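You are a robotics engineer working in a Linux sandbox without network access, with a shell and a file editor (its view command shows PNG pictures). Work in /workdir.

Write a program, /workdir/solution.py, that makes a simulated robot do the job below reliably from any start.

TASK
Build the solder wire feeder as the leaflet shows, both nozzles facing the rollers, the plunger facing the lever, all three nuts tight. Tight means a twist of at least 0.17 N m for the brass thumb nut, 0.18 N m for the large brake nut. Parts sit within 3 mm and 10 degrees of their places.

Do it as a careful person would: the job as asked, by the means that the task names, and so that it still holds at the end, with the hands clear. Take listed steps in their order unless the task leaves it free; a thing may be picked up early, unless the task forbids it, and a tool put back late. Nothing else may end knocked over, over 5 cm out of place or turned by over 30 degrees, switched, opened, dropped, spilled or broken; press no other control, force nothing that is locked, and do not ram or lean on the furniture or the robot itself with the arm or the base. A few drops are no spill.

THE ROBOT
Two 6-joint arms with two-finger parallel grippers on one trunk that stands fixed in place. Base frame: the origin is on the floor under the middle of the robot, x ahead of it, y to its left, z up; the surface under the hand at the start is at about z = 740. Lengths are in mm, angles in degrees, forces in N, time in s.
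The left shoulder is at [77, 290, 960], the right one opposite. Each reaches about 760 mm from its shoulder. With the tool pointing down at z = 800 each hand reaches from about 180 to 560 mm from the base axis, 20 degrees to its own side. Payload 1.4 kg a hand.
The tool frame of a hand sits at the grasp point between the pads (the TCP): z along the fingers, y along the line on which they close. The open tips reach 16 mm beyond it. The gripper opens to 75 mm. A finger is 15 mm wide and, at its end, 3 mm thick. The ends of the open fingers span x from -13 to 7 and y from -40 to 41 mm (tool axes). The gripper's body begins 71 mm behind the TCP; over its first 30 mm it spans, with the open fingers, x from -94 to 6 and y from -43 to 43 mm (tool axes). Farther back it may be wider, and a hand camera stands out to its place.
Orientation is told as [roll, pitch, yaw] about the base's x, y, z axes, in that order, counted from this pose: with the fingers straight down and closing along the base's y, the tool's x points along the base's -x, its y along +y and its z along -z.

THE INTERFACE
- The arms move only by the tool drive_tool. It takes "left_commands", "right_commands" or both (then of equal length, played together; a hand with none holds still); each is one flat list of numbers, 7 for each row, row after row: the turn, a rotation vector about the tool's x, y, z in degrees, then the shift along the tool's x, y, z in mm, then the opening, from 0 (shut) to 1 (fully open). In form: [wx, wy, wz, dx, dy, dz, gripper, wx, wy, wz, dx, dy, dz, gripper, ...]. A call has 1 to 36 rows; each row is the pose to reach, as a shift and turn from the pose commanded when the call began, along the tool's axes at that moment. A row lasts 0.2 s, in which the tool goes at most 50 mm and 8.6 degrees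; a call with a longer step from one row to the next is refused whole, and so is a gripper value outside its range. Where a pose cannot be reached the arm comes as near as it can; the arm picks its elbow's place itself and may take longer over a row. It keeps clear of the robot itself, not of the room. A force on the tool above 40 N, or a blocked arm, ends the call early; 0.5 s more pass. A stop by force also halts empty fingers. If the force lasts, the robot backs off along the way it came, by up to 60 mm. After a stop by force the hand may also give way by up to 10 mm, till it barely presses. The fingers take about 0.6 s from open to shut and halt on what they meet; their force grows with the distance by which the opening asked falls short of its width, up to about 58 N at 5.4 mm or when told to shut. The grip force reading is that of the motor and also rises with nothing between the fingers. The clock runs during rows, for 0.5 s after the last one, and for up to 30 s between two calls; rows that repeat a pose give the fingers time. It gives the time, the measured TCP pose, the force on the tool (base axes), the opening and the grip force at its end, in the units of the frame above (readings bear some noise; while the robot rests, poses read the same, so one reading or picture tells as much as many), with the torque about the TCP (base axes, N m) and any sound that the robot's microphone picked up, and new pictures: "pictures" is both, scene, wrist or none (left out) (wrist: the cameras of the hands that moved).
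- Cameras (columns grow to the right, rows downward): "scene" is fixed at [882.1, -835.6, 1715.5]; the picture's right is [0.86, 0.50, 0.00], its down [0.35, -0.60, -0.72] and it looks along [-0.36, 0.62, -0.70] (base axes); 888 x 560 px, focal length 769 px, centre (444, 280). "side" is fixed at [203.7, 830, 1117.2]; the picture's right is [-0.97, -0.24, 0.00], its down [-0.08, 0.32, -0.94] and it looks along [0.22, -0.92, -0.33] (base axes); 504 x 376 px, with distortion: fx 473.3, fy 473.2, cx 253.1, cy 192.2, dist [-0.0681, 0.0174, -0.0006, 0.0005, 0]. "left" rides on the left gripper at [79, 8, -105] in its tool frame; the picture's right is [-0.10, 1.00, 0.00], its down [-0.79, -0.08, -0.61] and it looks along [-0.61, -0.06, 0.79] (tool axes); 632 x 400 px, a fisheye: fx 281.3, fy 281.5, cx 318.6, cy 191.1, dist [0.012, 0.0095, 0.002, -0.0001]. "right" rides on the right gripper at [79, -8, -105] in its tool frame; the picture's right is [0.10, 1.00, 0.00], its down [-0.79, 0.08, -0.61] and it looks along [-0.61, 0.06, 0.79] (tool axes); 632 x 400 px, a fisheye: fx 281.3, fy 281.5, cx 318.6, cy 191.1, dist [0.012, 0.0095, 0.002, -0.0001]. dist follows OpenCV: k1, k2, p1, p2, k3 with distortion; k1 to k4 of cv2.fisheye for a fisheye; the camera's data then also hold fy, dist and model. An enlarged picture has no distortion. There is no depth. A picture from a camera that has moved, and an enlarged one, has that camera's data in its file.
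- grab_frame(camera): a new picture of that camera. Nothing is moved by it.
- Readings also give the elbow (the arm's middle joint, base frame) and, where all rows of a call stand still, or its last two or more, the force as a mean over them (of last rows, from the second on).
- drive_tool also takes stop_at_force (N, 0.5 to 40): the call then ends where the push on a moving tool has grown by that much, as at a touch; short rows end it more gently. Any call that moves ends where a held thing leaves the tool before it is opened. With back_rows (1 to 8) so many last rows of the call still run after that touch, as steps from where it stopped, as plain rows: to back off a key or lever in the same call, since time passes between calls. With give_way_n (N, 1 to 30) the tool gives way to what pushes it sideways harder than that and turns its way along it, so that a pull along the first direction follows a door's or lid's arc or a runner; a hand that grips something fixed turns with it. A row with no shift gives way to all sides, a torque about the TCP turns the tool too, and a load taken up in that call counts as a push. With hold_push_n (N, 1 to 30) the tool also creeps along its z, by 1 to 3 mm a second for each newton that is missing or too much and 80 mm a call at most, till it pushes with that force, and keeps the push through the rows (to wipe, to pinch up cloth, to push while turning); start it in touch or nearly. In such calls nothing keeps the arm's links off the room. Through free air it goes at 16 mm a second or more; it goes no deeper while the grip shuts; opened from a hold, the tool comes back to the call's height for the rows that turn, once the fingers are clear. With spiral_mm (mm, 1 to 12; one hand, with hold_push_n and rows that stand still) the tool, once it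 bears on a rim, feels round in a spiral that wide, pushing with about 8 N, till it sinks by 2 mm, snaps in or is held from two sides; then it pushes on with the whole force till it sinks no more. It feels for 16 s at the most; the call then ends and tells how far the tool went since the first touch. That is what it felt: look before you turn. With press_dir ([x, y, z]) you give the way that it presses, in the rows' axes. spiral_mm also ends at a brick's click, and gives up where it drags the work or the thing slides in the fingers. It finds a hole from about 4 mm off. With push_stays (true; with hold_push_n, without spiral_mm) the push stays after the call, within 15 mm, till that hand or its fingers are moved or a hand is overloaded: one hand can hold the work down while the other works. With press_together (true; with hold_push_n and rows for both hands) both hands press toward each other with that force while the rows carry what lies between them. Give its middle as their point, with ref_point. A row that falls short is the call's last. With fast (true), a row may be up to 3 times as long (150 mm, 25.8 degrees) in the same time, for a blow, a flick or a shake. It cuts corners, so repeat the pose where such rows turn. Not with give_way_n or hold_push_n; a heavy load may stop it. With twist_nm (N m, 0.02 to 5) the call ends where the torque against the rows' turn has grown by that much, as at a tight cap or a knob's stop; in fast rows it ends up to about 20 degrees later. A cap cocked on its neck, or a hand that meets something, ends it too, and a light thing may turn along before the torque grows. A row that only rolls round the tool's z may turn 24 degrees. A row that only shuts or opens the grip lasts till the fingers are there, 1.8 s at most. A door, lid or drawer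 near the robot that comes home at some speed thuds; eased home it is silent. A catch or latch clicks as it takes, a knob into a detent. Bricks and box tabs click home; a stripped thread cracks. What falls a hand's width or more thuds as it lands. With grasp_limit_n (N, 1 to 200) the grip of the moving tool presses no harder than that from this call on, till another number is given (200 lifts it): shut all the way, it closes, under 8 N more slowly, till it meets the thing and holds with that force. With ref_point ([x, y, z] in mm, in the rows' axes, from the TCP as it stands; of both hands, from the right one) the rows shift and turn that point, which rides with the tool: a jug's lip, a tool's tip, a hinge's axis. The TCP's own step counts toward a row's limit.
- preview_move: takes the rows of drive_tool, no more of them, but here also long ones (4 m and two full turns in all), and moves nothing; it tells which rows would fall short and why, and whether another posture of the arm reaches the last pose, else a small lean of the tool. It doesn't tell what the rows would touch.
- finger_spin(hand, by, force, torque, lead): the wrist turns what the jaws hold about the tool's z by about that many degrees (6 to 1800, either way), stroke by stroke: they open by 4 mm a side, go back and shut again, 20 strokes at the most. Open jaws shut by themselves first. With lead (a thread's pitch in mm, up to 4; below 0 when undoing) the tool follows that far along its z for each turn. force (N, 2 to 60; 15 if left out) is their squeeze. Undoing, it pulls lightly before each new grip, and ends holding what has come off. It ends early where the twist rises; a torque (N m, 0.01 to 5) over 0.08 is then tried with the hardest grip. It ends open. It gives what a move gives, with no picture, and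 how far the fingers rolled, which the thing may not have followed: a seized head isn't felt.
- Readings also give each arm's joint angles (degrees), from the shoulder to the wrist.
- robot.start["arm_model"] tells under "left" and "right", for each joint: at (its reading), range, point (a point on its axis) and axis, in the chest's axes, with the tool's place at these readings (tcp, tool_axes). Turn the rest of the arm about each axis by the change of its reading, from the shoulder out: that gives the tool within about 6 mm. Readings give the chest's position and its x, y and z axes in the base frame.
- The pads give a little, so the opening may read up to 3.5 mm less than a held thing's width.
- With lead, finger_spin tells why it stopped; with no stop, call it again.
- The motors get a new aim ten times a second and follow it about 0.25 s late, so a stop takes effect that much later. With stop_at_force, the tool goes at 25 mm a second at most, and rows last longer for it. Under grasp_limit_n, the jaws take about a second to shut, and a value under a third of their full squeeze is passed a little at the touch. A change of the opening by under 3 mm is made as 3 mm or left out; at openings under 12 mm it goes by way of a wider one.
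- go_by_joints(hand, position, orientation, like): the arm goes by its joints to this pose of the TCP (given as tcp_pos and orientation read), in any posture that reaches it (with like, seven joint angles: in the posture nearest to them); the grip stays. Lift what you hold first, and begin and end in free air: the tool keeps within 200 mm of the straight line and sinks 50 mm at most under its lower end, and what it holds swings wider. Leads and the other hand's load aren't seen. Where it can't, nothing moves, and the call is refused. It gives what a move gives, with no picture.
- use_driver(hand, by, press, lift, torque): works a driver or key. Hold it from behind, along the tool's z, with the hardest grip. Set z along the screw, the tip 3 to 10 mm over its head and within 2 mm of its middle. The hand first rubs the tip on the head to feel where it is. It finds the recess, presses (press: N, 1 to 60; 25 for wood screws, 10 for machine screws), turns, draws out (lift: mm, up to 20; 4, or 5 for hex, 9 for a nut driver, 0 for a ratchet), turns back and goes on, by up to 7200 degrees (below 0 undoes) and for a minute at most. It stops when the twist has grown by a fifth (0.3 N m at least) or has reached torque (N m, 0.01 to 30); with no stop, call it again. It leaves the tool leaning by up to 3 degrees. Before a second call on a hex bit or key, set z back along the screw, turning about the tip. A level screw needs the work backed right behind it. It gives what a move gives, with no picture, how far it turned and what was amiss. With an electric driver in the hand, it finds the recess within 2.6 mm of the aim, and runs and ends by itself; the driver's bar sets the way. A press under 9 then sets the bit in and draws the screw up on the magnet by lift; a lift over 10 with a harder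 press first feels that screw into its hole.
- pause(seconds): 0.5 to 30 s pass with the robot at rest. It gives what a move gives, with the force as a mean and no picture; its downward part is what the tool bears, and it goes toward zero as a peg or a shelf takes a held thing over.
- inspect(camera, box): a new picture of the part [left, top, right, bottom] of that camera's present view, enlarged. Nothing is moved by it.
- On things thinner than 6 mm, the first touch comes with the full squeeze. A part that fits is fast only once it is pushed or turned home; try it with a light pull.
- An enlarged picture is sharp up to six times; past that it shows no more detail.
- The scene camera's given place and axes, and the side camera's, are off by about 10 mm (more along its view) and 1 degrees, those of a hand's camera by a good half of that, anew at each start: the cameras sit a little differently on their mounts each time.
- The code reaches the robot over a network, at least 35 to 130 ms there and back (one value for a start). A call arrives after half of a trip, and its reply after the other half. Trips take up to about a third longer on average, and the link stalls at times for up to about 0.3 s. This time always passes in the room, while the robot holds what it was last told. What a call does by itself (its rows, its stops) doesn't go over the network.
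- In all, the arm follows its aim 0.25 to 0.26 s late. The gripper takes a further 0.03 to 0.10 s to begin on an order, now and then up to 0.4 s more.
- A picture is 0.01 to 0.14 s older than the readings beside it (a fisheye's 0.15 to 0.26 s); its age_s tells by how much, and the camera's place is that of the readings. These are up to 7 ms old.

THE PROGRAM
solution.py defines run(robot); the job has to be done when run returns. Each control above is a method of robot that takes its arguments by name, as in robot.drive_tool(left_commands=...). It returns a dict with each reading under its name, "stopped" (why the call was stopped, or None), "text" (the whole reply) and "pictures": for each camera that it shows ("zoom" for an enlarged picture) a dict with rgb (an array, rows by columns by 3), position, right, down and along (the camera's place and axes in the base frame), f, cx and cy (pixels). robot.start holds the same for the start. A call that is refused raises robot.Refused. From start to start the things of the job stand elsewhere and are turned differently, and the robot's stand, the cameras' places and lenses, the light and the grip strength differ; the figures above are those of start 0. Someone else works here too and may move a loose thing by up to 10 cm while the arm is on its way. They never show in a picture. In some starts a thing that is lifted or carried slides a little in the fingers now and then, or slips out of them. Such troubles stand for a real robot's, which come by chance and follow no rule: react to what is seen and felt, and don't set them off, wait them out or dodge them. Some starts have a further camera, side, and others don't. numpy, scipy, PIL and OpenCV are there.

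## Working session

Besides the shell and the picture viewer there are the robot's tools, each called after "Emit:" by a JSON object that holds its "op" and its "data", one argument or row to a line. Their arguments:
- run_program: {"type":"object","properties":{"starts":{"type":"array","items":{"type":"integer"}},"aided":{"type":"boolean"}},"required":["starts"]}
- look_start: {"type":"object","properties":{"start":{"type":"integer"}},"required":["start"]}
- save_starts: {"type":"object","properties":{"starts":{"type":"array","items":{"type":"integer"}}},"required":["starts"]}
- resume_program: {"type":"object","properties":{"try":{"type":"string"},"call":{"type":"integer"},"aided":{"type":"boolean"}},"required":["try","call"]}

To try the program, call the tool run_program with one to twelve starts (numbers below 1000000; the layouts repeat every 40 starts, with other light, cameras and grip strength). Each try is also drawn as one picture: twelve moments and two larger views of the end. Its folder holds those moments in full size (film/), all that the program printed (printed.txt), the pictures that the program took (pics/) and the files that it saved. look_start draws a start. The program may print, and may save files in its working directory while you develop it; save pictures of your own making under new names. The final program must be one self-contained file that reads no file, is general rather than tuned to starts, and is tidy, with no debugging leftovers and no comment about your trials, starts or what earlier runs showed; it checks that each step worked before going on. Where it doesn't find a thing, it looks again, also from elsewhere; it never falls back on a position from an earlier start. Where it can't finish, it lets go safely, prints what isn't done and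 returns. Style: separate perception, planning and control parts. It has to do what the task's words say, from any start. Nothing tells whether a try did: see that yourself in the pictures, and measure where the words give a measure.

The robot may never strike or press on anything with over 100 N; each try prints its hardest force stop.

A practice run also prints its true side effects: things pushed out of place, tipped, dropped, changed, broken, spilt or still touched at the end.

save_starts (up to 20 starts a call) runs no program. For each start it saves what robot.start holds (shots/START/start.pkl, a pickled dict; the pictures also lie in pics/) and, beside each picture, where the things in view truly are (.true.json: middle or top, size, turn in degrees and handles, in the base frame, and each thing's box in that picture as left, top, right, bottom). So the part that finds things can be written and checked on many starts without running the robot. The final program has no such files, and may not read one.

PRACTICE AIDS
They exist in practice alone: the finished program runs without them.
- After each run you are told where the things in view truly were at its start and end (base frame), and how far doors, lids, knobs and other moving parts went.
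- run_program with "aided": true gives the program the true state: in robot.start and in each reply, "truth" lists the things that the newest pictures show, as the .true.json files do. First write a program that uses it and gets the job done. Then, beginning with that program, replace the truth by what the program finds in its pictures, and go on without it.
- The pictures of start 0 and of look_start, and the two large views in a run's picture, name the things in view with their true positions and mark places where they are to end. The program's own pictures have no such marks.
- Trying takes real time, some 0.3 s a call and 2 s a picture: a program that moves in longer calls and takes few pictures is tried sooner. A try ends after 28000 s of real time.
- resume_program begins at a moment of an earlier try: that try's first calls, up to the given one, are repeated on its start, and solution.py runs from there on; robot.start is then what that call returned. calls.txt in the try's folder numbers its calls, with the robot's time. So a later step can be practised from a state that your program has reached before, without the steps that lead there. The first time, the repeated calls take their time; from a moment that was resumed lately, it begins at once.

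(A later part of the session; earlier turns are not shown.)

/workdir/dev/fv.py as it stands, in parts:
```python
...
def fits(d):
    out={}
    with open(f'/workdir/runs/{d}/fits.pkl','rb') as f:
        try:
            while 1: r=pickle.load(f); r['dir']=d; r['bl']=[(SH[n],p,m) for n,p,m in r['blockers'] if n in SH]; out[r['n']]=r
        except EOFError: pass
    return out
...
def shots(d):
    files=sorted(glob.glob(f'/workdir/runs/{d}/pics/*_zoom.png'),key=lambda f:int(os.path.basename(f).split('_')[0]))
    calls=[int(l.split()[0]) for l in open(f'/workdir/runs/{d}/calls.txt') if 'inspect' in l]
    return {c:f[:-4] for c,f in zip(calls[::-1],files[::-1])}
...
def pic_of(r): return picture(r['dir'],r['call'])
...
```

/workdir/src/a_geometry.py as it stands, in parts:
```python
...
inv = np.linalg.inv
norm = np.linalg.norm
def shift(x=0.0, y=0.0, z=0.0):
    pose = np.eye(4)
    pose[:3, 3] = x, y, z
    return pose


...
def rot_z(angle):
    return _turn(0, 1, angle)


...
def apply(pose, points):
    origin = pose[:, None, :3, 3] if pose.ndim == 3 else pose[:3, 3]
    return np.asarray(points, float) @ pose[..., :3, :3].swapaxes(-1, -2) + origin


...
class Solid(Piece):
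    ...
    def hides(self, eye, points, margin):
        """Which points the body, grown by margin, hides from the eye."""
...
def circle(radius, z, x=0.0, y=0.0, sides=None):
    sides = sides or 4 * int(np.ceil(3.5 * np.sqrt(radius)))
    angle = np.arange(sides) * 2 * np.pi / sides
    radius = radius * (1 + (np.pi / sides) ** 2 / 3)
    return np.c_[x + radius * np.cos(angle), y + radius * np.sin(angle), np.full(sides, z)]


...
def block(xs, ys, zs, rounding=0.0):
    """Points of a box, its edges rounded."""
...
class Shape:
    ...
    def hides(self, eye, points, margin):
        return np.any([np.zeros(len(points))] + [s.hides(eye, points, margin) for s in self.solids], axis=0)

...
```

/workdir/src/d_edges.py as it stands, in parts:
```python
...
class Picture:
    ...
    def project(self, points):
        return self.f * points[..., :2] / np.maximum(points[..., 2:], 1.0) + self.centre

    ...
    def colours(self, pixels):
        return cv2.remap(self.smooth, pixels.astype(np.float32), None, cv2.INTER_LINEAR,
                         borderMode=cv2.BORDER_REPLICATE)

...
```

View /workdir/dev/m.png

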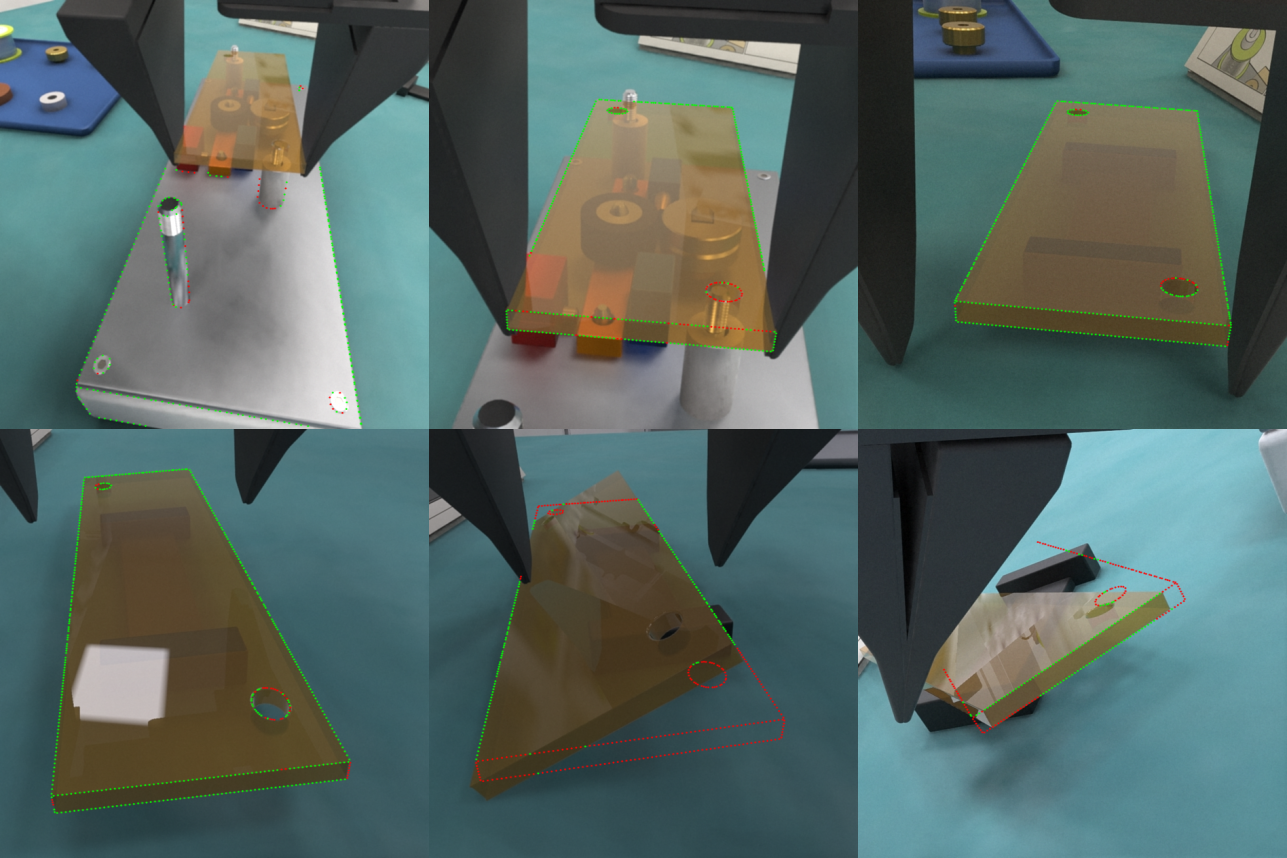

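```bash
cd /workdir/dev; python3 - <<'PY'
from fv import *
ims=[]
for d,H,Cv in (('024_start57',shift(475,31,774)@rot_z(-73.5),shift(637,2,752)@rot_z(-78)),('023_start43',shift(451,15,774)@rot_z(109),shift(625,-51,752)@rot_z(-92))):
    best=[]
    for r in fits(d).values():
        if r['name'].startswith('BASE') and r['n']>190:
            P=r['pose']@inv(H)@Cv; j=json.load(open(shots(d)[r['call']]+'.json')); q=apply(P,block((-60,60),(-25,25),(0,1))); px=j['f']*q[:,:2]/q[:,2:]+(j['cx'],j['cy'])
            hid=sum(s.hides(inv(p)[:3,3],apply(inv(p)@P,np.c_[np.linspace(-50,50,9),np.zeros((9,2))]),3).sum() for s,p,m in r['bl'][:3])
            if (px>0).all() and (px<632).all(): best.append((norm(P[:3,3])+100*hid,r['n'],P,r))
    _,n,P,r=min(best); pic=pic_of(r)
    g=np.stack(np.meshgrid(np.arange(-70,70,.2),np.arange(40,-40,-.2),0.),-1)[:,:,0]
    im=np.ascontiguousarray((255*(pic.colours(pic.project(apply(P,g)))/255)**.6).astype(np.uint8)[:,:,::-1])
    for x in range(-60,61,10):
        for y in range(-30,31,10): cv2.circle(im,((x+70)*5,(40-y)*5),2 if (x,y)!=(0,0) else 4,(0,255,255),-1)
    ims.append(im)
cv2.imwrite('m.png',np.hstack(ims))
PY
```

```text
(no output)
```

View /workdir/dev/m.png

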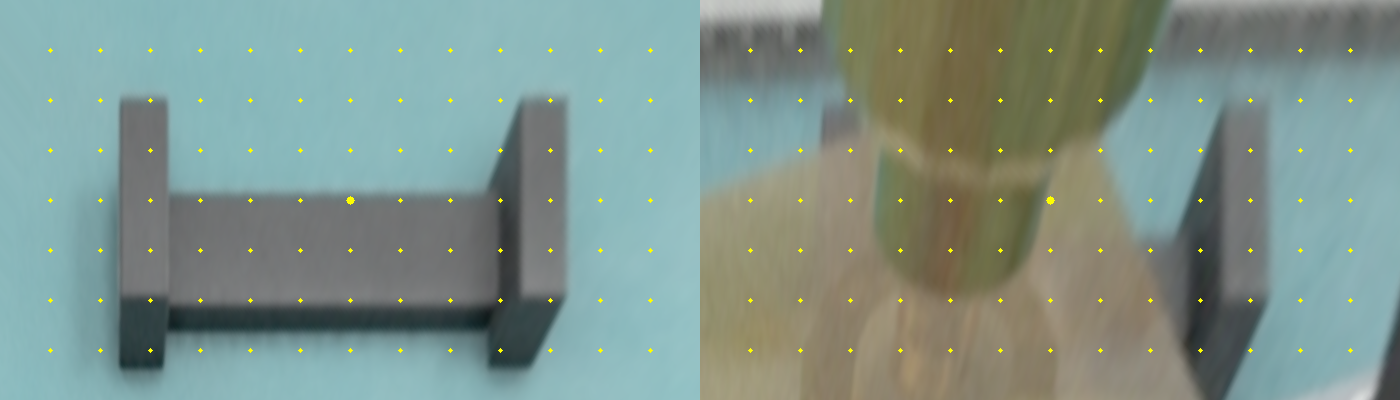

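```bash
cd /workdir; wc -l src/*.py solution.py; cat src/a_geometry.py src/b_models.py
```

```text
   218 src/a_geometry.py
   148 src/b_models.py
    67 src/c_kinematics.py
   247 src/d_edges.py
   199 src/e_world.py
   280 src/f_planning.py
   172 src/g_arm.py
   330 src/h_skills.py
  1813 solution.py
  3474 total
import copy
import itertools
from dataclasses import dataclass
from functools import cache, cached_property

import cv2
import numpy as np
from scipy.spatial import ConvexHull
from scipy.spatial.transform import Rotation

# =============================================================================
# Geometry: poses are 4x4 matrices, lengths in mm, angles in degrees
# =============================================================================

inv = np.linalg.inv
norm = np.linalg.norm


def shift(x=0.0, y=0.0, z=0.0):
    pose = np.eye(4)
    pose[:3, 3] = x, y, z
    return pose


def _turn(i, j, angle):
    pose = np.tile(np.eye(4), np.shape(angle) + (1, 1))
    c, s = np.cos(np.radians(angle)), np.sin(np.radians(angle))
    pose[..., i, i], pose[..., i, j], pose[..., j, i], pose[..., j, j] = c, -s, s, c
    return pose


def rot_x(angle):
    return _turn(1, 2, angle)


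def rot_y(angle):
    return _turn(2, 0, angle)


def rot_z(angle):
    return _turn(0, 1, angle)


def make_pose(axes, origin):
    pose = shift(*origin)
    u, _, v = np.linalg.svd(np.asarray(axes, float)[:3, :3])
    pose[:3, :3] = u @ v
    return pose


def from_twist(twist):
    """Pose from a shift and a rotation vector, or many poses from as many rows."""
    twist = np.asarray(twist, float)
    pose = np.tile(np.eye(4), twist.shape[:-1] + (1, 1))
    pose[..., :3, 3] = twist[..., :3]
    pose[..., :3, :3] = Rotation.from_rotvec(twist[..., 3:], degrees=True).as_matrix()
    return pose


def to_twist(pose):
    return np.concatenate([pose[..., :3, 3], Rotation.from_matrix(pose[..., :3, :3]).as_rotvec(degrees=True)], -1)


def carried(covariance, pose):
    """The covariance of a twist, told in the frame of a pose that rides along with it."""
    back = inv(pose)
    adjoint = np.kron(np.eye(2), back[:3, :3])
    adjoint[:3, 3:] = np.radians(np.cross(back[:3, 3], back[:3, :3].T).T)
    return adjoint @ covariance @ adjoint.T


def spread_of(across, up, tilt, yaw):
    return np.diag(np.square([across, across, up, tilt, tilt, yaw], dtype=float))


def apply(pose, points):
    origin = pose[:, None, :3, 3] if pose.ndim == 3 else pose[:3, 3]
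    return np.asarray(points, float) @ pose[..., :3, :3].swapaxes(-1, -2) + origin


def between(start, goal, pace, turn_pace=None):
    """Poses along a straight line, at most so many mm and degrees apart."""
    turn, way = to_twist(inv(start) @ goal)[3:], goal[:3, 3] - start[:3, 3]
    count = int(max(norm(way) / pace, norm(turn) / (turn_pace or min(pace / 2, 6)))) + 1
    return [shift(*way * k / count) @ start @ from_twist(np.r_[0, 0, 0, turn * k / count]) for k in range(1, count + 1)]


def nearest_on(line, pose):
    """That pose on a line through several which is nearest to another."""
    poses = np.array([p for a, b in zip(line, line[1:]) for p in [a] + between(a, b, 0.5)])
    return poses[norm(to_twist(inv(pose) @ poses), axis=1).argmin()]


def yaw_of(pose):
    return np.degrees(np.arctan2(pose[1, 0] - pose[0, 1], pose[0, 0] + pose[1, 1]))


def tilt_of(pose):
    return np.degrees(np.arccos(np.clip(pose[2, 2], -1, 1)))


def wrap(angle, period=360.0):
    return (angle + period / 2) % period - period / 2


class Piece:
    """Sample points along edges: place, step along the edge, both faces' normals, whether a crease, weight."""

    samples: np.ndarray
    part = -1

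    def placed(self, pose, part):
        piece = copy.copy(self)
        vectors = self.samples[:, 3:12].reshape(-1, 3, 3) @ pose[:3, :3].T
        piece.samples = np.c_[apply(pose, self.samples[:, :3]), vectors.reshape(-1, 9), self.samples[:, 12:] * (1, 0.3)]
        piece.part = part
        return piece


class Solid(Piece):
    """A convex body."""

    def __init__(self, points, crease=35.0, weight=1.0):
        hull = ConvexHull(np.asarray(points, float))
        self.points = hull.points[hull.vertices]
        self.planes = hull.equations[np.unique(hull.equations.round(4), axis=0, return_index=True)[1]]
        self.centre = (self.points.min(0) + self.points.max(0)) / 2
        self.radius = norm(self.points - self.centre, axis=1).max()
        face, corner = np.nonzero(hull.neighbors > np.arange(len(hull.neighbors))[:, None])
        first, second = hull.equations[face, :3], hull.equations[hull.neighbors[face, corner], :3]
        bend = (first * second).sum(1)
        start = hull.points[hull.simplices[face, (corner + 1) % 3]]
        span = hull.points[hull.simplices[face, (corner + 2) % 3]] - start
        length = norm(span, axis=1)
        count = np.where(bend < 0.99999, np.ceil(length / 0.8), 0).astype(int) * (weight > 0)
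        edge = np.repeat(np.arange(len(count)), count)
        along = (np.arange(len(edge)) - (np.cumsum(count) - count)[edge] + 0.5) / count[edge]
        self.samples = np.c_[start[edge] + along[:, None] * span[edge], span[edge] / count[edge, None],
                             first[edge], second[edge], bend[edge] < np.cos(np.radians(crease)),
                             np.full(len(edge), weight)]

    def placed(self, pose, part):
        solid = super().placed(pose, part)
        solid.points, solid.centre, solid.planes = apply(pose, self.points), apply(pose, self.centre), self.planes @ inv(pose)
        return solid

    def hides(self, eye, points, margin):
        """Which points the body, grown by margin, hides from the eye."""
        rays = points - eye
        nearest = np.clip(rays @ (self.centre - eye) / (rays * rays).sum(1), 0, 1)
        hidden = norm(eye + nearest[:, None] * rays - self.centre, axis=1) < self.radius + abs(margin)
        height = self.planes[:, :3] @ eye + self.planes[:, 3] - margin
        rate = rays[hidden] @ self.planes[:, :3].T + 1e-12
        crossing = -height / rate
        enter = np.where(rate < 0, crossing, 0).max(1)
        hidden[hidden] = enter < np.where(rate > 0, np.minimum(crossing, 1), 1).min(1)
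        return hidden


class Mark(Piece):
    """A line on a surface, such as the rim of a hole."""

    def __init__(self, corners, normal=(0, 0, 1), weight=1.0, closed=True):
        corners, rows = np.array([*corners, *corners[:closed]], float), []
        for a, b in zip(corners, corners[1:]):
            count = int(np.ceil(norm(b - a) / 0.8))
            rows += [np.r_[a + (b - a) * (k + 0.5) / count, (b - a) / count, normal, normal, 1, weight]
                     for k in range(count)]
        self.samples = np.array(rows)


def circle(radius, z, x=0.0, y=0.0, sides=None):
    sides = sides or 4 * int(np.ceil(3.5 * np.sqrt(radius)))
    angle = np.arange(sides) * 2 * np.pi / sides
    radius = radius * (1 + (np.pi / sides) ** 2 / 3)
    return np.c_[x + radius * np.cos(angle), y + radius * np.sin(angle), np.full(sides, z)]


def turned(profile, x=0.0, y=0.0):
    """Points of a body of revolution from (radius, z) pairs."""
    sides = len(circle(max(r for r, _ in profile), 0))
    return np.vstack([circle(r, z, x, y, sides) for r, z in profile])


def block(xs, ys, zs, rounding=0.0):
    """Points of a box, its edges rounded."""
    corners = np.array(list(itertools.product(*[(a + rounding, b - rounding) for a, b in (xs, ys, zs)])))
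    if not rounding:
        return corners
    ball = np.vstack([circle(np.cos(a), np.sin(a), sides=16) for a in np.radians(np.arange(-90, 91, 22.5))])
    return (corners[:, None] + rounding * ball.round(6)).reshape(-1, 3)


class Shape:
    """A thing made of solids and marks, perhaps with parts on it that have some play."""

    def __init__(self, *pieces, seats=()):
        self.pieces, self.seats = pieces, np.reshape(seats, (-1, 3))
        self.solids = [p for p in pieces if isinstance(p, Solid)]
        self.samples = np.vstack([p.samples for p in pieces])
        self.part = np.repeat([p.part for p in pieces], [len(p.samples) for p in pieces])
        self.points = np.vstack([s.points for s in self.solids] or [self.samples[:, :3]])

    def hides(self, eye, points, margin):
        return np.any([np.zeros(len(points))] + [s.hides(eye, points, margin) for s in self.solids], axis=0)

    def joined(self, other, seat):
        """This shape with one more part on it."""
        added = [piece.placed(seat, len(self.seats)) for piece in other.pieces]
        return Shape(*self.pieces, *added, seats=[*self.seats, seat[:3, 3]])

    def facing(self, eye):
        """Indices of the samples on outlines and on creases turned toward the eye."""
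        sight = eye - self.samples[:, :3]
        sight /= norm(sight, axis=1)[:, None]
        first, second = (sight * self.samples[:, 6:9]).sum(1), (sight * self.samples[:, 9:12]).sum(1)
        crease = (self.samples[:, 12] > 0) & (np.minimum(first, second) > 0.12)
        return np.flatnonzero((first * second < 0) | crease)
# =============================================================================
# Models: the feeder as the leaflet shows it, and the gripper
# =============================================================================

def pin(x, y, radius, height, tip, taper):
    return Solid(turned([(radius, 0), (radius, height - taper), (tip, height)], x, y))


def square(half, z, x=0.0, y=0.0):
    return np.array([(x + a * half, y + b * half, z) for a, b in ((1, 1), (-1, 1), (-1, -1), (1, -1))])


# The housing's frame lies in the middle of its deck, x pointing away from the spool stud.
HOUSING = Shape(
    Solid(block((-125, 125), (-52, 52), (-32, -4), 4.0), weight=0.15),
    Solid(block((-123, 123), (-50, 50), (-4, 0), 1.0), weight=0.3),
    pin(-88, 20, 3.92, 60.2, 2.85, 1.5),
    pin(-24, -18, 2.92, 40, 2, 1.5),
    pin(106, 18, 2.92, 40, 2, 1.5),
    pin(-1, 14.5, 2.6, 12, 1.4, 2),
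    pin(81, 14.5, 3, 14, 1.8, 2),
    *[pin(x, y, 2, 9, 0.8, 2) for x, y in ((1, 0), (11, 0), (69, 0), (79, 0), (-4, 35), (8, 35))],
    Solid(turned([(7, 0), (7, 7.4), (6.4, 8)], 40, -14.5), crease=50),
    Solid(np.vstack([square(h, z, 40, -14.5) for h, z in ((3.5, 8), (3.5, 23), (2, 25))]), crease=20),
    *[Mark(circle(2.95, 0.2, x, y)) for x in (-116, 116) for y in (-43, 43)],
)


def ring(radius, height, *rims):
    return Shape(Solid(turned([(radius, 0), (radius, height)])), *[Mark(circle(r, height)) for r in rims])


def moulding(x, y, seam, height):
    """The pieces of a block with softened edges and a seam round its sides."""
    def rim(inset, z):
        return np.array([(a * (x - inset), b * (y - inset), z) for a, b in ((1, -1), (1, 1), (-1, 1), (-1, -1), (1, -1))])

    return (Solid(block((-x, x), (-y, y), (0, height), 0.4)), Mark(rim(0.12, height - 0.12)[:4], weight=0.3),
            *[Mark(rim(0, seam)[k:k + 2], rot_z(90 * k)[:3, 0], 0.2, closed=False) for k in range(4)])


def thumb_nut(radius, hub, bore):
    return Shape(Solid(turned([(radius, 5.9), (radius, 14)]), crease=100, weight=0.3),
                 Solid(turned([(radius - 0.9, 14), (radius - 0.9, 15)]), weight=0),
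                 Solid(turned([(hub, 0), (hub, 5.9)]), weight=0.5),
                 Mark(circle(radius - 0.9, 15)), Mark(circle(bore, 15), weight=2))


@dataclass(eq=False)
class Kind:
    """A sort of part. Its frame lies in the middle of its underside."""
    name: str
    shape: Shape
    top: float                  # height of its top face
    symmetry: float             # turn after which it looks the same, 0 if round
    colour: tuple               # ranges of hue, saturation and value on its top face
    spots: tuple                # where on the top face that colour is
    holes: tuple = ((0, 0, 0),)  # where its pins go in


def around(radius):
    return (radius, 0), (0, radius), (-radius, 0), (0, -radius)


ANY_HUE = (0, 360)
BASE = Kind("housing", HOUSING, 0, 360, (ANY_HUE, (0, 0.35), (0.1, 1)), around(30))
DRIVE = Kind("drive roller", Shape(
    Solid(turned([(13.5, 0), (14, 0.5), (14, 6), (13, 7)]), weight=0.6),
    Solid(turned([(13, 7), (14, 8), (14, 13.5), (13.5, 14)]), weight=0.6),
    Mark(square(3.85, 14), weight=2)), 14, 90, (ANY_HUE, (0, 0.3), (0.15, 1)), around(9))
LEVER = Kind("pinch lever", Shape(
    Solid(block((-49.85, 49.85), (-6.8, 6.8), (0.2, 7.85))), Solid(turned([(3, 8), (3, 22), (1.5, 25.2)])),
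    Mark(circle(3.6, 8, -41)), Mark(circle(3.6, 8, 41))), 8, 180, ((15, 60), (0.3, 1), (0.3, 1)), around(5),
    ((-41, 0, 0), (41, 0, 0)))
PINCH = Kind("pinch roller", ring(13.5, 14, 8, 3.3), 14, 0, (ANY_HUE, (0, 0.5), (0, 0.55)), around(11))
SPRING = Kind("spring block", Shape(
    *moulding(11, 7, 9.6, 19.85),
    Solid(apply(shift(0, 0, 4.1) @ rot_x(90), turned([(3, 7), (3, 11.5), (2.5, 12)])))),
    19.85, 360, ((-20, 15), (0.3, 1), (0.2, 1)), around(4), ((-6, 0, 0), (6, 0, 0)))
GUIDE = Kind("wire guide", Shape(
    *moulding(10, 6, 10, 22.15),
    Solid(apply(shift(0, 0, 15.1) @ rot_y(90), turned([(3, 10), (3, 13), (1.2, 20.2)]))),
    Mark(apply(shift(0, 0, 15.2) @ rot_y(-90), circle(2.05, 10.3)), (-1, 0, 0))),
    22.15, 360, ((195, 240), (0.3, 1), (0.3, 1)), around(3.5), ((-5, 0, 0), (5, 0, 0)))
SLEEVE = Kind("spacer sleeve", ring(7.5, 27, 3.4), 27, 0, (ANY_HUE, (0, 0.25), (0.45, 1)), around(5.4))
COVER = Kind("cover", Shape(
    Solid(block((-79, 79), (-28, 28), (0, 5))), Mark(circle(4, 5, -65, -18)), Mark(circle(4, 5, 65, 18))),
    5, 180, ((20, 80), (0.15, 0.9), (0.2, 1)), around(18), ((-65, -18, 0), (65, 18, 0)))
BRASS_NUT = Kind("brass nut", thumb_nut(12.36, 7, 3.35), 15, 0, ((20, 75), (0.15, 1), (0.15, 1)), around(7.5))
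DISC = Kind("brake disc", ring(20, 9, 4.5), 9, 0, ((0, 45), (0.2, 0.9), (0.15, 1)), around(12))
SPOOL = Kind("spool", Shape(
    Solid(turned([(26, 0), (26, 2)]), weight=0.6), Solid(turned([(22, 2), (22, 30)]), crease=100, weight=0.3),
    Solid(turned([(26, 30), (26, 32)])), Mark(circle(20, 32.35)), Mark(circle(4.75, 32))),
    32, 0, ((50, 100), (0.2, 1), (0.3, 1)), around(23))
COLLAR = Kind("pressure collar", ring(11, 10, 4.5), 10, 0, (ANY_HUE, (0, 0.25), (0.35, 1)), around(7.7))
BRAKE_NUT = Kind("brake nut", thumb_nut(16.8, 8.3, 4.35), 15, 0, (ANY_HUE, (0, 0.45), (0, 0.65)), around(10))
TRAY = Kind("tray", Shape(
    Solid(np.vstack([turned([(8, 0.5), (8, 9)], x, y) for x in (-111, 111) for y in (-86, 86)]), crease=100)),
    9, 180, (ANY_HUE, (0, 1), (0, 1)), around(50))

TABLE, TRAY_FLOOR, COVER_RESTS, DECK = 740.0, 744.0, 752.0, 774.0


@dataclass(eq=False)
class Step:
    """One part of the leaflet."""
    kind: Kind
    seat: np.ndarray            # its place in the housing's frame
    entry: float                # how far above that it meets the tips of its pins
    pitch: float = 0.0          # of the thread, for a nut


LEAFLET = (
    Step(DRIVE, shift(40, -14.5, 8), 17),
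    Step(LEVER, shift(40, 14.5, 0), 14),
    Step(SPRING, shift(2, 35, 0), 9),
    Step(PINCH, shift(40, 14.5, 8), 17),
    Step(GUIDE, shift(6, 0, 0), 9),
    Step(GUIDE, shift(74, 0, 0) @ rot_z(180), 9),
    Step(SLEEVE, shift(-24, -18, 0), 40),
    Step(SLEEVE, shift(106, 18, 0), 40),
    Step(COVER, shift(41, 0, 27), 13),
    Step(BRASS_NUT, shift(-24, -18, 32), 8, 1.0),
    Step(BRASS_NUT, shift(106, 18, 32), 8, 1.0),
    Step(DISC, shift(-88, 20, 0), 60),
    Step(SPOOL, shift(-88, 20, 9), 51),
    Step(COLLAR, shift(-88, 20, 41), 19),
    Step(BRAKE_NUT, shift(-88, 20, 51), 9.4, 1.25),
)

# The hand in the tool's frame. A finger's sections: z, x of its back edge, thickness.
FINGER_SECTIONS = ((16, -4.2, 2.8), (1.7, -17.1, 5.3), (-11.6, -29.1, 7.6), (-30.3, -47, 15.2), (-48, -72, 23),
                   (-54, -94, 26), (-80, -94, 28))
FINGERS = {side: Shape(*[Solid([(x, side * y, z) for z, back, thick in pair for x in (6.8, back) for y in (0, thick)])
                         for pair in zip(FINGER_SECTIONS, FINGER_SECTIONS[1:])]) for side in (1, -1)}
PALM = Shape(Solid(block((-94, 6), (-45, 45), (-200, -68))))
BEAM = Shape(Solid(block((-79, 160), (-434, 434), (793, 857))))     # the arms stand on it; in the base frame


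def finger_outline(opening):
    """The fingers' silhouette as the hand's own camera sees it."""
    line = np.array([(7.03, 15.18, -30.29), (6.73, 7.59, -11.59), (6.57, 2.76, 16.0), (5.76, 0.1, 16.09),
                     (-4.33, 0, 15.83), (-17.13, 0, 1.66), (-40.76, 1.63, -24.52)]) + (0, opening / 2, 0)
    return Shape(*[Mark(line * (1, side, 1), (0.7, 0, -0.7), closed=False) for side in (1, -1)])


def gripper_blockers(tool, opening, margin):
    return [(FINGERS[side], tool @ shift(0, side * opening / 2), margin) for side in FINGERS] + [(PALM, tool, margin)]
```

```bash
cd /workdir; cat src/f_planning.py
```

```text
# =============================================================================
# Planning: views, grips, and the way of a part to its seat
# =============================================================================

CRUISE = DECK + 85          # height of the fingertips, or of what they hold, on the way
TILTS = (-10, 0, 10, 20, 30, 38, 46)
FINGERTIP = np.array([2.0, 0.0, 16.0])
SIGHT_LINE = np.linspace((90, 0, -85), (26, 0, -10), 16)


def view_pose(arm, point, distance, turn=0.0):
    """A tool pose from which the camera sees a point clear of the fingers, as steeply as the arm allows."""
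    target = apply(arm.mount, distance * np.array([0, -0.32, 0.947]))
    for tilt in (0, 8, 16, 24, 32, 40):
        tool = shift(*point) @ pointing(bearing(arm.side, point) + turn, tilt) @ shift(*-target)
        tool[0, 3], tool[2, 3] = max(tool[0, 3], 230), max(tool[2, 3], CRUISE + 20)
        if arm.room_at(tool) > 1 and tool[0, 3] < 500:
            break
    return tool


def park_pose(arm):
    return shift(*shoulder(arm.side)) @ rot_z(50 * arm.side) @ shift(260, 0, 20) @ DOWN


@cache
def hand_points(opening):
    """Points on the fingers' ends, and on the rest of the hand."""
    levels, backs, thicknesses = np.array(FINGER_SECTIONS)[::-1].T

    def finger(heights, step):
        return [(x, side * (opening / 2 + share * np.interp(z, levels, thicknesses)), z)
                for z in heights for back in [np.interp(z, levels, backs)]
                for x in np.linspace(back, 6.7, int((6.7 - back) / step) + 2) for share in (0.3, 1) for side in (1, -1)]

    palm = itertools.product(range(-94, 7, 12), range(-48, 49, 12), [-66])
    camera = itertools.product((68, 80, 92, 104), range(-24, 25, 12), (-132, -96))
    return np.array(finger(np.arange(16, -12, -3.0), 4)), np.array([*finger(range(-14, -60, -8), 10), *palm, *camera])


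class Terrain:
    """A map of heights. Beyond the known things, where the leaflet stands, it rises steeply."""

    CORNER = np.array([0, -800])

    def __init__(self, world, without=None):
        patches = [(BEAM.points[:, 2].max() + 6, BEAM.points)]
        if world.cover_rests is not None:
            patches.append((COVER_RESTS, apply(world.cover_rests, block((-52, 52), (-22, 22), (0, 1)))))
        for thing in world.standing():
            solids = [apply(world.pose(thing), solid.points) for solid in thing.shape.solids]
            patches += [(TABLE if thing is without else points[:, 2].max(), points) for points in solids]
        beyond = np.ones((1600, 1000), np.uint8)
        self._fill(beyond, np.vstack([block((0, 400), (-800, 800), (0, 1))] + [points for _, points in patches]), 0)
        heights = TABLE + 2 * np.maximum(cv2.distanceTransform(beyond, cv2.DIST_L2, 5) - 22, 0)
        floors = [apply(world.pose(tray), block((-113, 113), (-88, 88), (0, 1))) for tray in world.trays if tray.known]
        for top, points in sorted(patches, key=lambda patch: patch[0]):
            while floors and top > TABLE + TRAY.top + 1.5:
                self._fill(heights, floors.pop(), TRAY_FLOOR)
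            self._fill(heights, points, top)
        self.tight, self.roomy = (cv2.dilate(heights, cv2.getStructuringElement(cv2.MORPH_ELLIPSE, (size, size)))
                                  for size in (3, 13))

    def _cells(self, points):
        return np.clip(np.rint(points[..., :2] - self.CORNER), 0, (999, 1599)).astype(np.int32)

    def _fill(self, layer, points, value):
        cv2.fillConvexPoly(layer, cv2.convexHull(self._cells(points)), float(value))

    def headroom(self, layer, points):
        cells = self._cells(points)
        return (points[..., 2] - layer[cells[..., 1], cells[..., 0]]).min(-1)

    def hand_cost(self, tools, opening):
        """Nothing for a hand well clear of all, a little for a tight spot, infinite for a collision."""
        ends, rest = hand_points(opening)
        costs = [np.zeros(0)]
        for first in range(0, len(tools), 1000):
            low, high, sight = (apply(tools[first:first + 1000], points) for points in (ends, rest, SIGHT_LINE))
            free = (self.headroom(self.tight, low) > 0.4) & (self.headroom(self.roomy, high) > 4)
            tight = np.clip(0.1 * (1 - self.headroom(self.roomy, low)), 0, 0.5)
            blind = np.clip(-0.04 * self.headroom(self.tight, sight), 0, 0.8)
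            costs.append(np.where(free, tight + blind, np.inf))
        return np.concatenate(costs)


@dataclass(eq=False)
class Grip:
    tool: np.ndarray            # in the part's frame
    width: float
    cost: float


def grips(width, tip, yaws=(0,), x=0.0, roll=0.0, cost=0.0):
    """Grips of one width, the fingertips at a height on the part, with every tilt of the hand."""
    return [Grip(rot_z(yaw) @ shift(x, 0, tip + 4.6 * abs(np.sin(np.radians(tilt)))) @ rot_x(roll) @ pointing(0, tilt)
                 @ shift(*-FINGERTIP), width, cost + ((tilt - 8) / 36) ** 2) for yaw in yaws for tilt in TILTS]


COVER_GRIPS = (-4, 0, 0), (0.8, 0, 0.5), (-4.6, 6, 0.3), (-4.6, -6, 0.3), (-4.6, 11, 0.9), (-4.6, -11, 0.9)
GRIPS = {
    DRIVE: grips(28, 2.5, range(0, 90, 15)),
    LEVER: grips(13.6, 2) + grips(6, 10.5, range(0, 180, 15), cost=0.5),
    SPRING: grips(14, 10.5, (0, 180)) + grips(22, 10.5, (90, 270), cost=0.1),
    PINCH: grips(27, 2.5),
    GUIDE: grips(12, 10.5, (0, 180)) + grips(12, 13, (0, 180), cost=0.1) + grips(12, 15, (0, 180), cost=0.2),
    SLEEVE: grips(15, 11),
    COVER: [grip for x in (0, -20, -68) for tip, roll, cost in COVER_GRIPS
            for grip in grips(56, tip, x=x, roll=roll, cost=cost - x / 120)],
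    BRASS_NUT: grips(25, 5),
    DISC: grips(40, 2),
    SPOOL: grips(52, 18),
    COLLAR: grips(22, 2),
    BRAKE_NUT: grips(34, 5),
}


def posture_cost(arm, terrain, tools, opening):
    """How awkward each tool pose is, with the way straight up from it; infinite where it cannot be had."""
    lifted = tools.copy()
    lifted[:, 2, 3] = np.maximum(tools[:, 2, 3] + 30, (tools[:, 2, 3] > DECK + 10) * (DECK + 88))
    room = np.minimum(arm.room_at(tools), arm.room_at(lifted))
    cost = 0.8 * np.clip(1 - room / 14, 0, 1) ** 2 + 0.2 * (arm.joints_for(tools)[:, 5] / 100) ** 2
    cost[room < 2] = np.inf
    cost[room >= 2] += terrain.hand_cost(tools[room >= 2], opening)
    return cost


def likenesses(kind):
    """The turns that leave a part the same."""
    return rot_z(np.arange(0, 360, kind.symmetry or 10))


def alike(pose, model, kind):
    """A part's pose, turned to that one of its like poses which is nearest to the model."""
    turn = yaw_of(inv(pose) @ model)
    return pose @ rot_z(turn - wrap(turn, kind.symmetry) if kind.symmetry else turn)


def resting_places(world, terrain, thing):
    """Poses on the bare table and in the trays where a part can be set down to be taken anew."""
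    kind = thing.kind
    room = cv2.distanceTransform(world.bare.astype(np.uint8), cv2.DIST_L2, 3) * 5
    spots = [spot for spot in world.ground[::8, ::8][room[::8, ::8] > 35] if 220 < spot[0] < 520 and abs(spot[1]) < 260]
    for tray in world.trays:
        if tray.known:
            spots += [(*apply(world.pose(tray), (x, y, 0))[:2], TRAY_FLOOR) for x in (-60, 0, 60) for y in (-45, 0, 45)]
    yaws = np.arange(0, kind.symmetry or 1, 30 if kind is not COVER else 15)
    places = np.array([shift(*spot) @ rot_z(yaw) for spot in spots for yaw in yaws]).reshape(-1, 4, 4)
    size = kind.shape.points[:, :2].max(0) + 8
    floor = np.array(list(itertools.product(*[np.linspace(-s, s, int(s / 4) + 2) for s in size], [1.0])))
    return places[terrain.headroom(terrain.roomy, apply(places, floor)) > 0]


@dataclass(eq=False)
class Leg:
    """One carry of a part. Of the part's like poses, start and end are those that suit the grip."""
    arm: "Arm"
    grip: Grip
    start: np.ndarray
    end: np.ndarray
    final: bool
    cost: float


def plan_leg(world, terrain, thing, step, pose):
    """The first carry on the cheapest way of a part from a pose to its seat, by way of resting places if need be."""
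    turns = likenesses(thing.kind)
    options = list(itertools.product(world.arms, GRIPS[thing.kind]))
    ends = np.array([pose, world.pose(world.housing) @ step.seat])
    leg = None
    for staged in (False, True):
        places = np.vstack([ends, resting_places(world, terrain, thing)]) if staged else ends
        poses = (places[:, None] @ turns).reshape(-1, 4, 4)
        costs = np.array([posture_cost(arm, terrain, poses @ grip.tool, grip.width + 7) + grip.cost / 2 + 1
                          for arm, grip in options]).reshape(len(options), len(places), len(turns))
        best = costs.min(2)
        to_go = np.where(np.arange(len(places)) == 1, 0, np.inf)
        for _ in range(3):
            to_go[2:] = (best + (best + to_go).min(1)[:, None]).min(0)[2:]
        total = best[:, :1] + best + to_go
        option, place = np.unravel_index(total.argmin(), total.shape)
        if np.isfinite(total.min()):
            start, end = (places[k] @ turns[costs[option, k].argmin()] for k in (0, place))
            leg = Leg(*options[option], start, end, place == 1, total.min())
        if total.min() < 4 or np.isinf(best[:, :2]).all(0).any():
            break
    return leg


def plan_put_back(world, leg, thing):
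    """Where to set down a part that sits badly in the fingers: if it can be, where it came from."""
    terrain = Terrain(world, thing)
    places = np.vstack([leg.start[None], resting_places(world, terrain, thing)])
    poses = (places[:, None] @ likenesses(thing.kind)).reshape(-1, 4, 4)
    cost = posture_cost(leg.arm, terrain, poses @ inv(leg.arm.grasp), leg.grip.width + 7)
    return poses[(cost + norm((poses - leg.start)[:, :3, 3], axis=1) / 300).argmin()]


@dataclass(eq=False)
class Pull:
    """A stroke of the shut fingers, from the tool pose start to end, that leaves a part at outcome."""
    arm: "Arm"
    start: np.ndarray
    end: np.ndarray
    outcome: np.ndarray
    cost: float


def hook_poses(arm, edge, way):
    """Tool poses at which the shut fingers, going one way, just touch the cover's top edge."""
    tools = np.array([pointing(bearing(arm.side, edge), lean) @ rot_z(spin)
                      for lean in (20, 28, 35, 41, 46, 50) for spin in (-105, -80, -45, 0, 45, 80, 105)])
    for tool, points in zip(tools, apply(tools, hand_points(0)[0])):
        level = points[:, 2].min() + 9
        points = points[points[:, 2] <= level]
        tool[:3, 3] = edge - (*points[(points @ way).argmax(), :2], level)
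    return tools


def plan_pull(world, terrain, thing, step):
    """How to swing one end of the cover toward the robot, on its rest, so that a hand can reach it."""
    pose, crowded, pulls = alike(world.pose(thing), rot_z(-90), COVER), Terrain(world), []
    for end, angle in itertools.product((1, -1), (8, 14, 20, 26)):
        outcome = pose @ shift(-35 * end) @ rot_z(-angle * end) @ shift(35 * end)
        if (abs((inv(world.cover_rests) @ outcome)[1, 3]) > 16
                or terrain.headroom(terrain.tight, apply(outcome, COVER.shape.samples[:, :3])) < -3):
            continue
        leg = plan_leg(world, terrain, thing, step, outcome)
        before, after = (apply(p, (68 * end, 28, COVER.top)) for p in (pose, outcome))
        for arm in world.arms if leg else ():
            tools = hook_poses(arm, before, after - before)
            starts, ends = shift(*8 * pose[:3, 1]) @ tools, shift(*after - before) @ tools
            cost = posture_cost(arm, crowded, starts, 0) + posture_cost(arm, terrain, ends, 0)
            best = cost.argmin()
            if np.isfinite(cost[best]):
                pulls.append(Pull(arm, starts[best], ends[best], outcome, leg.cost + 0.8 + cost[best] / 3 + angle / 40))
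    return min(pulls, key=lambda pull: pull.cost, default=None)


@dataclass(eq=False)
class Stroke:
    """How a hand turns a nut: from the nut's pose start, clockwise by span."""
    arm: "Arm"
    grip: Grip
    start: np.ndarray
    span: float


def free_turn(arm, terrain, pose, tool, opening):
    """For each 5 degrees of a clockwise turn from a pose: how much farther the hand can go on from there."""
    poses = pose @ rot_z(-np.arange(0, 360, 5))
    free = np.isfinite(posture_cost(arm, terrain, poses @ tool, opening)) & (arm.room_at(poses @ tool) > 5)
    return poses, 5 * np.array([max(np.roll(free, -k).argmin() - 1, 0) for k in range(len(free))])


def plan_stroke(world, thing, step):
    terrain, seat, strokes = Terrain(world, thing), world.pose(world.housing) @ step.seat, []
    for arm, grip in itertools.product(world.arms, GRIPS[thing.kind]):
        poses, spans = free_turn(arm, terrain, seat, grip.tool, grip.width + 12)
        strokes.append(Stroke(arm, grip, poses[spans.argmax()], spans.max()))
    return max(strokes, key=lambda s: s.span / (1 + s.grip.cost) - norm((s.arm.tool - seat)[:3, 3]) / 30)


def swing(side, start, goal):
    """Tool poses along an arc about the shoulder, the hand turning evenly."""
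    def coordinates(tool):
        x, y, z = apply(tool, np.negative(HAND)) - shoulder(side)
        heading = np.degrees(np.arctan2(y, x))
        return np.r_[heading, np.hypot(x, y), z, Rotation.from_matrix((rot_z(-heading) @ tool @ DOWN)[:3, :3]).as_euler("xyz", True)]

    def pose(heading, out, z, roll, pitch, yaw):
        return (shift(*shoulder(side)) @ rot_z(heading) @ shift(out, 0, z)
                @ rot_z(yaw) @ rot_y(pitch) @ rot_x(roll) @ DOWN @ shift(*HAND))

    first, last = coordinates(start), coordinates(goal)
    rough = np.array([pose(*row) for row in np.linspace(first, last, 11)])
    steps = to_twist(inv(rough[:-1]) @ rough[1:])
    count = int(10 * max(norm(steps[:, :3], axis=1).max() / 35, norm(steps[:, 3:], axis=1).max() / 6.3)) + 1
    return [pose(*row) for row in np.linspace(first, last, count + 1)[1:]]
```

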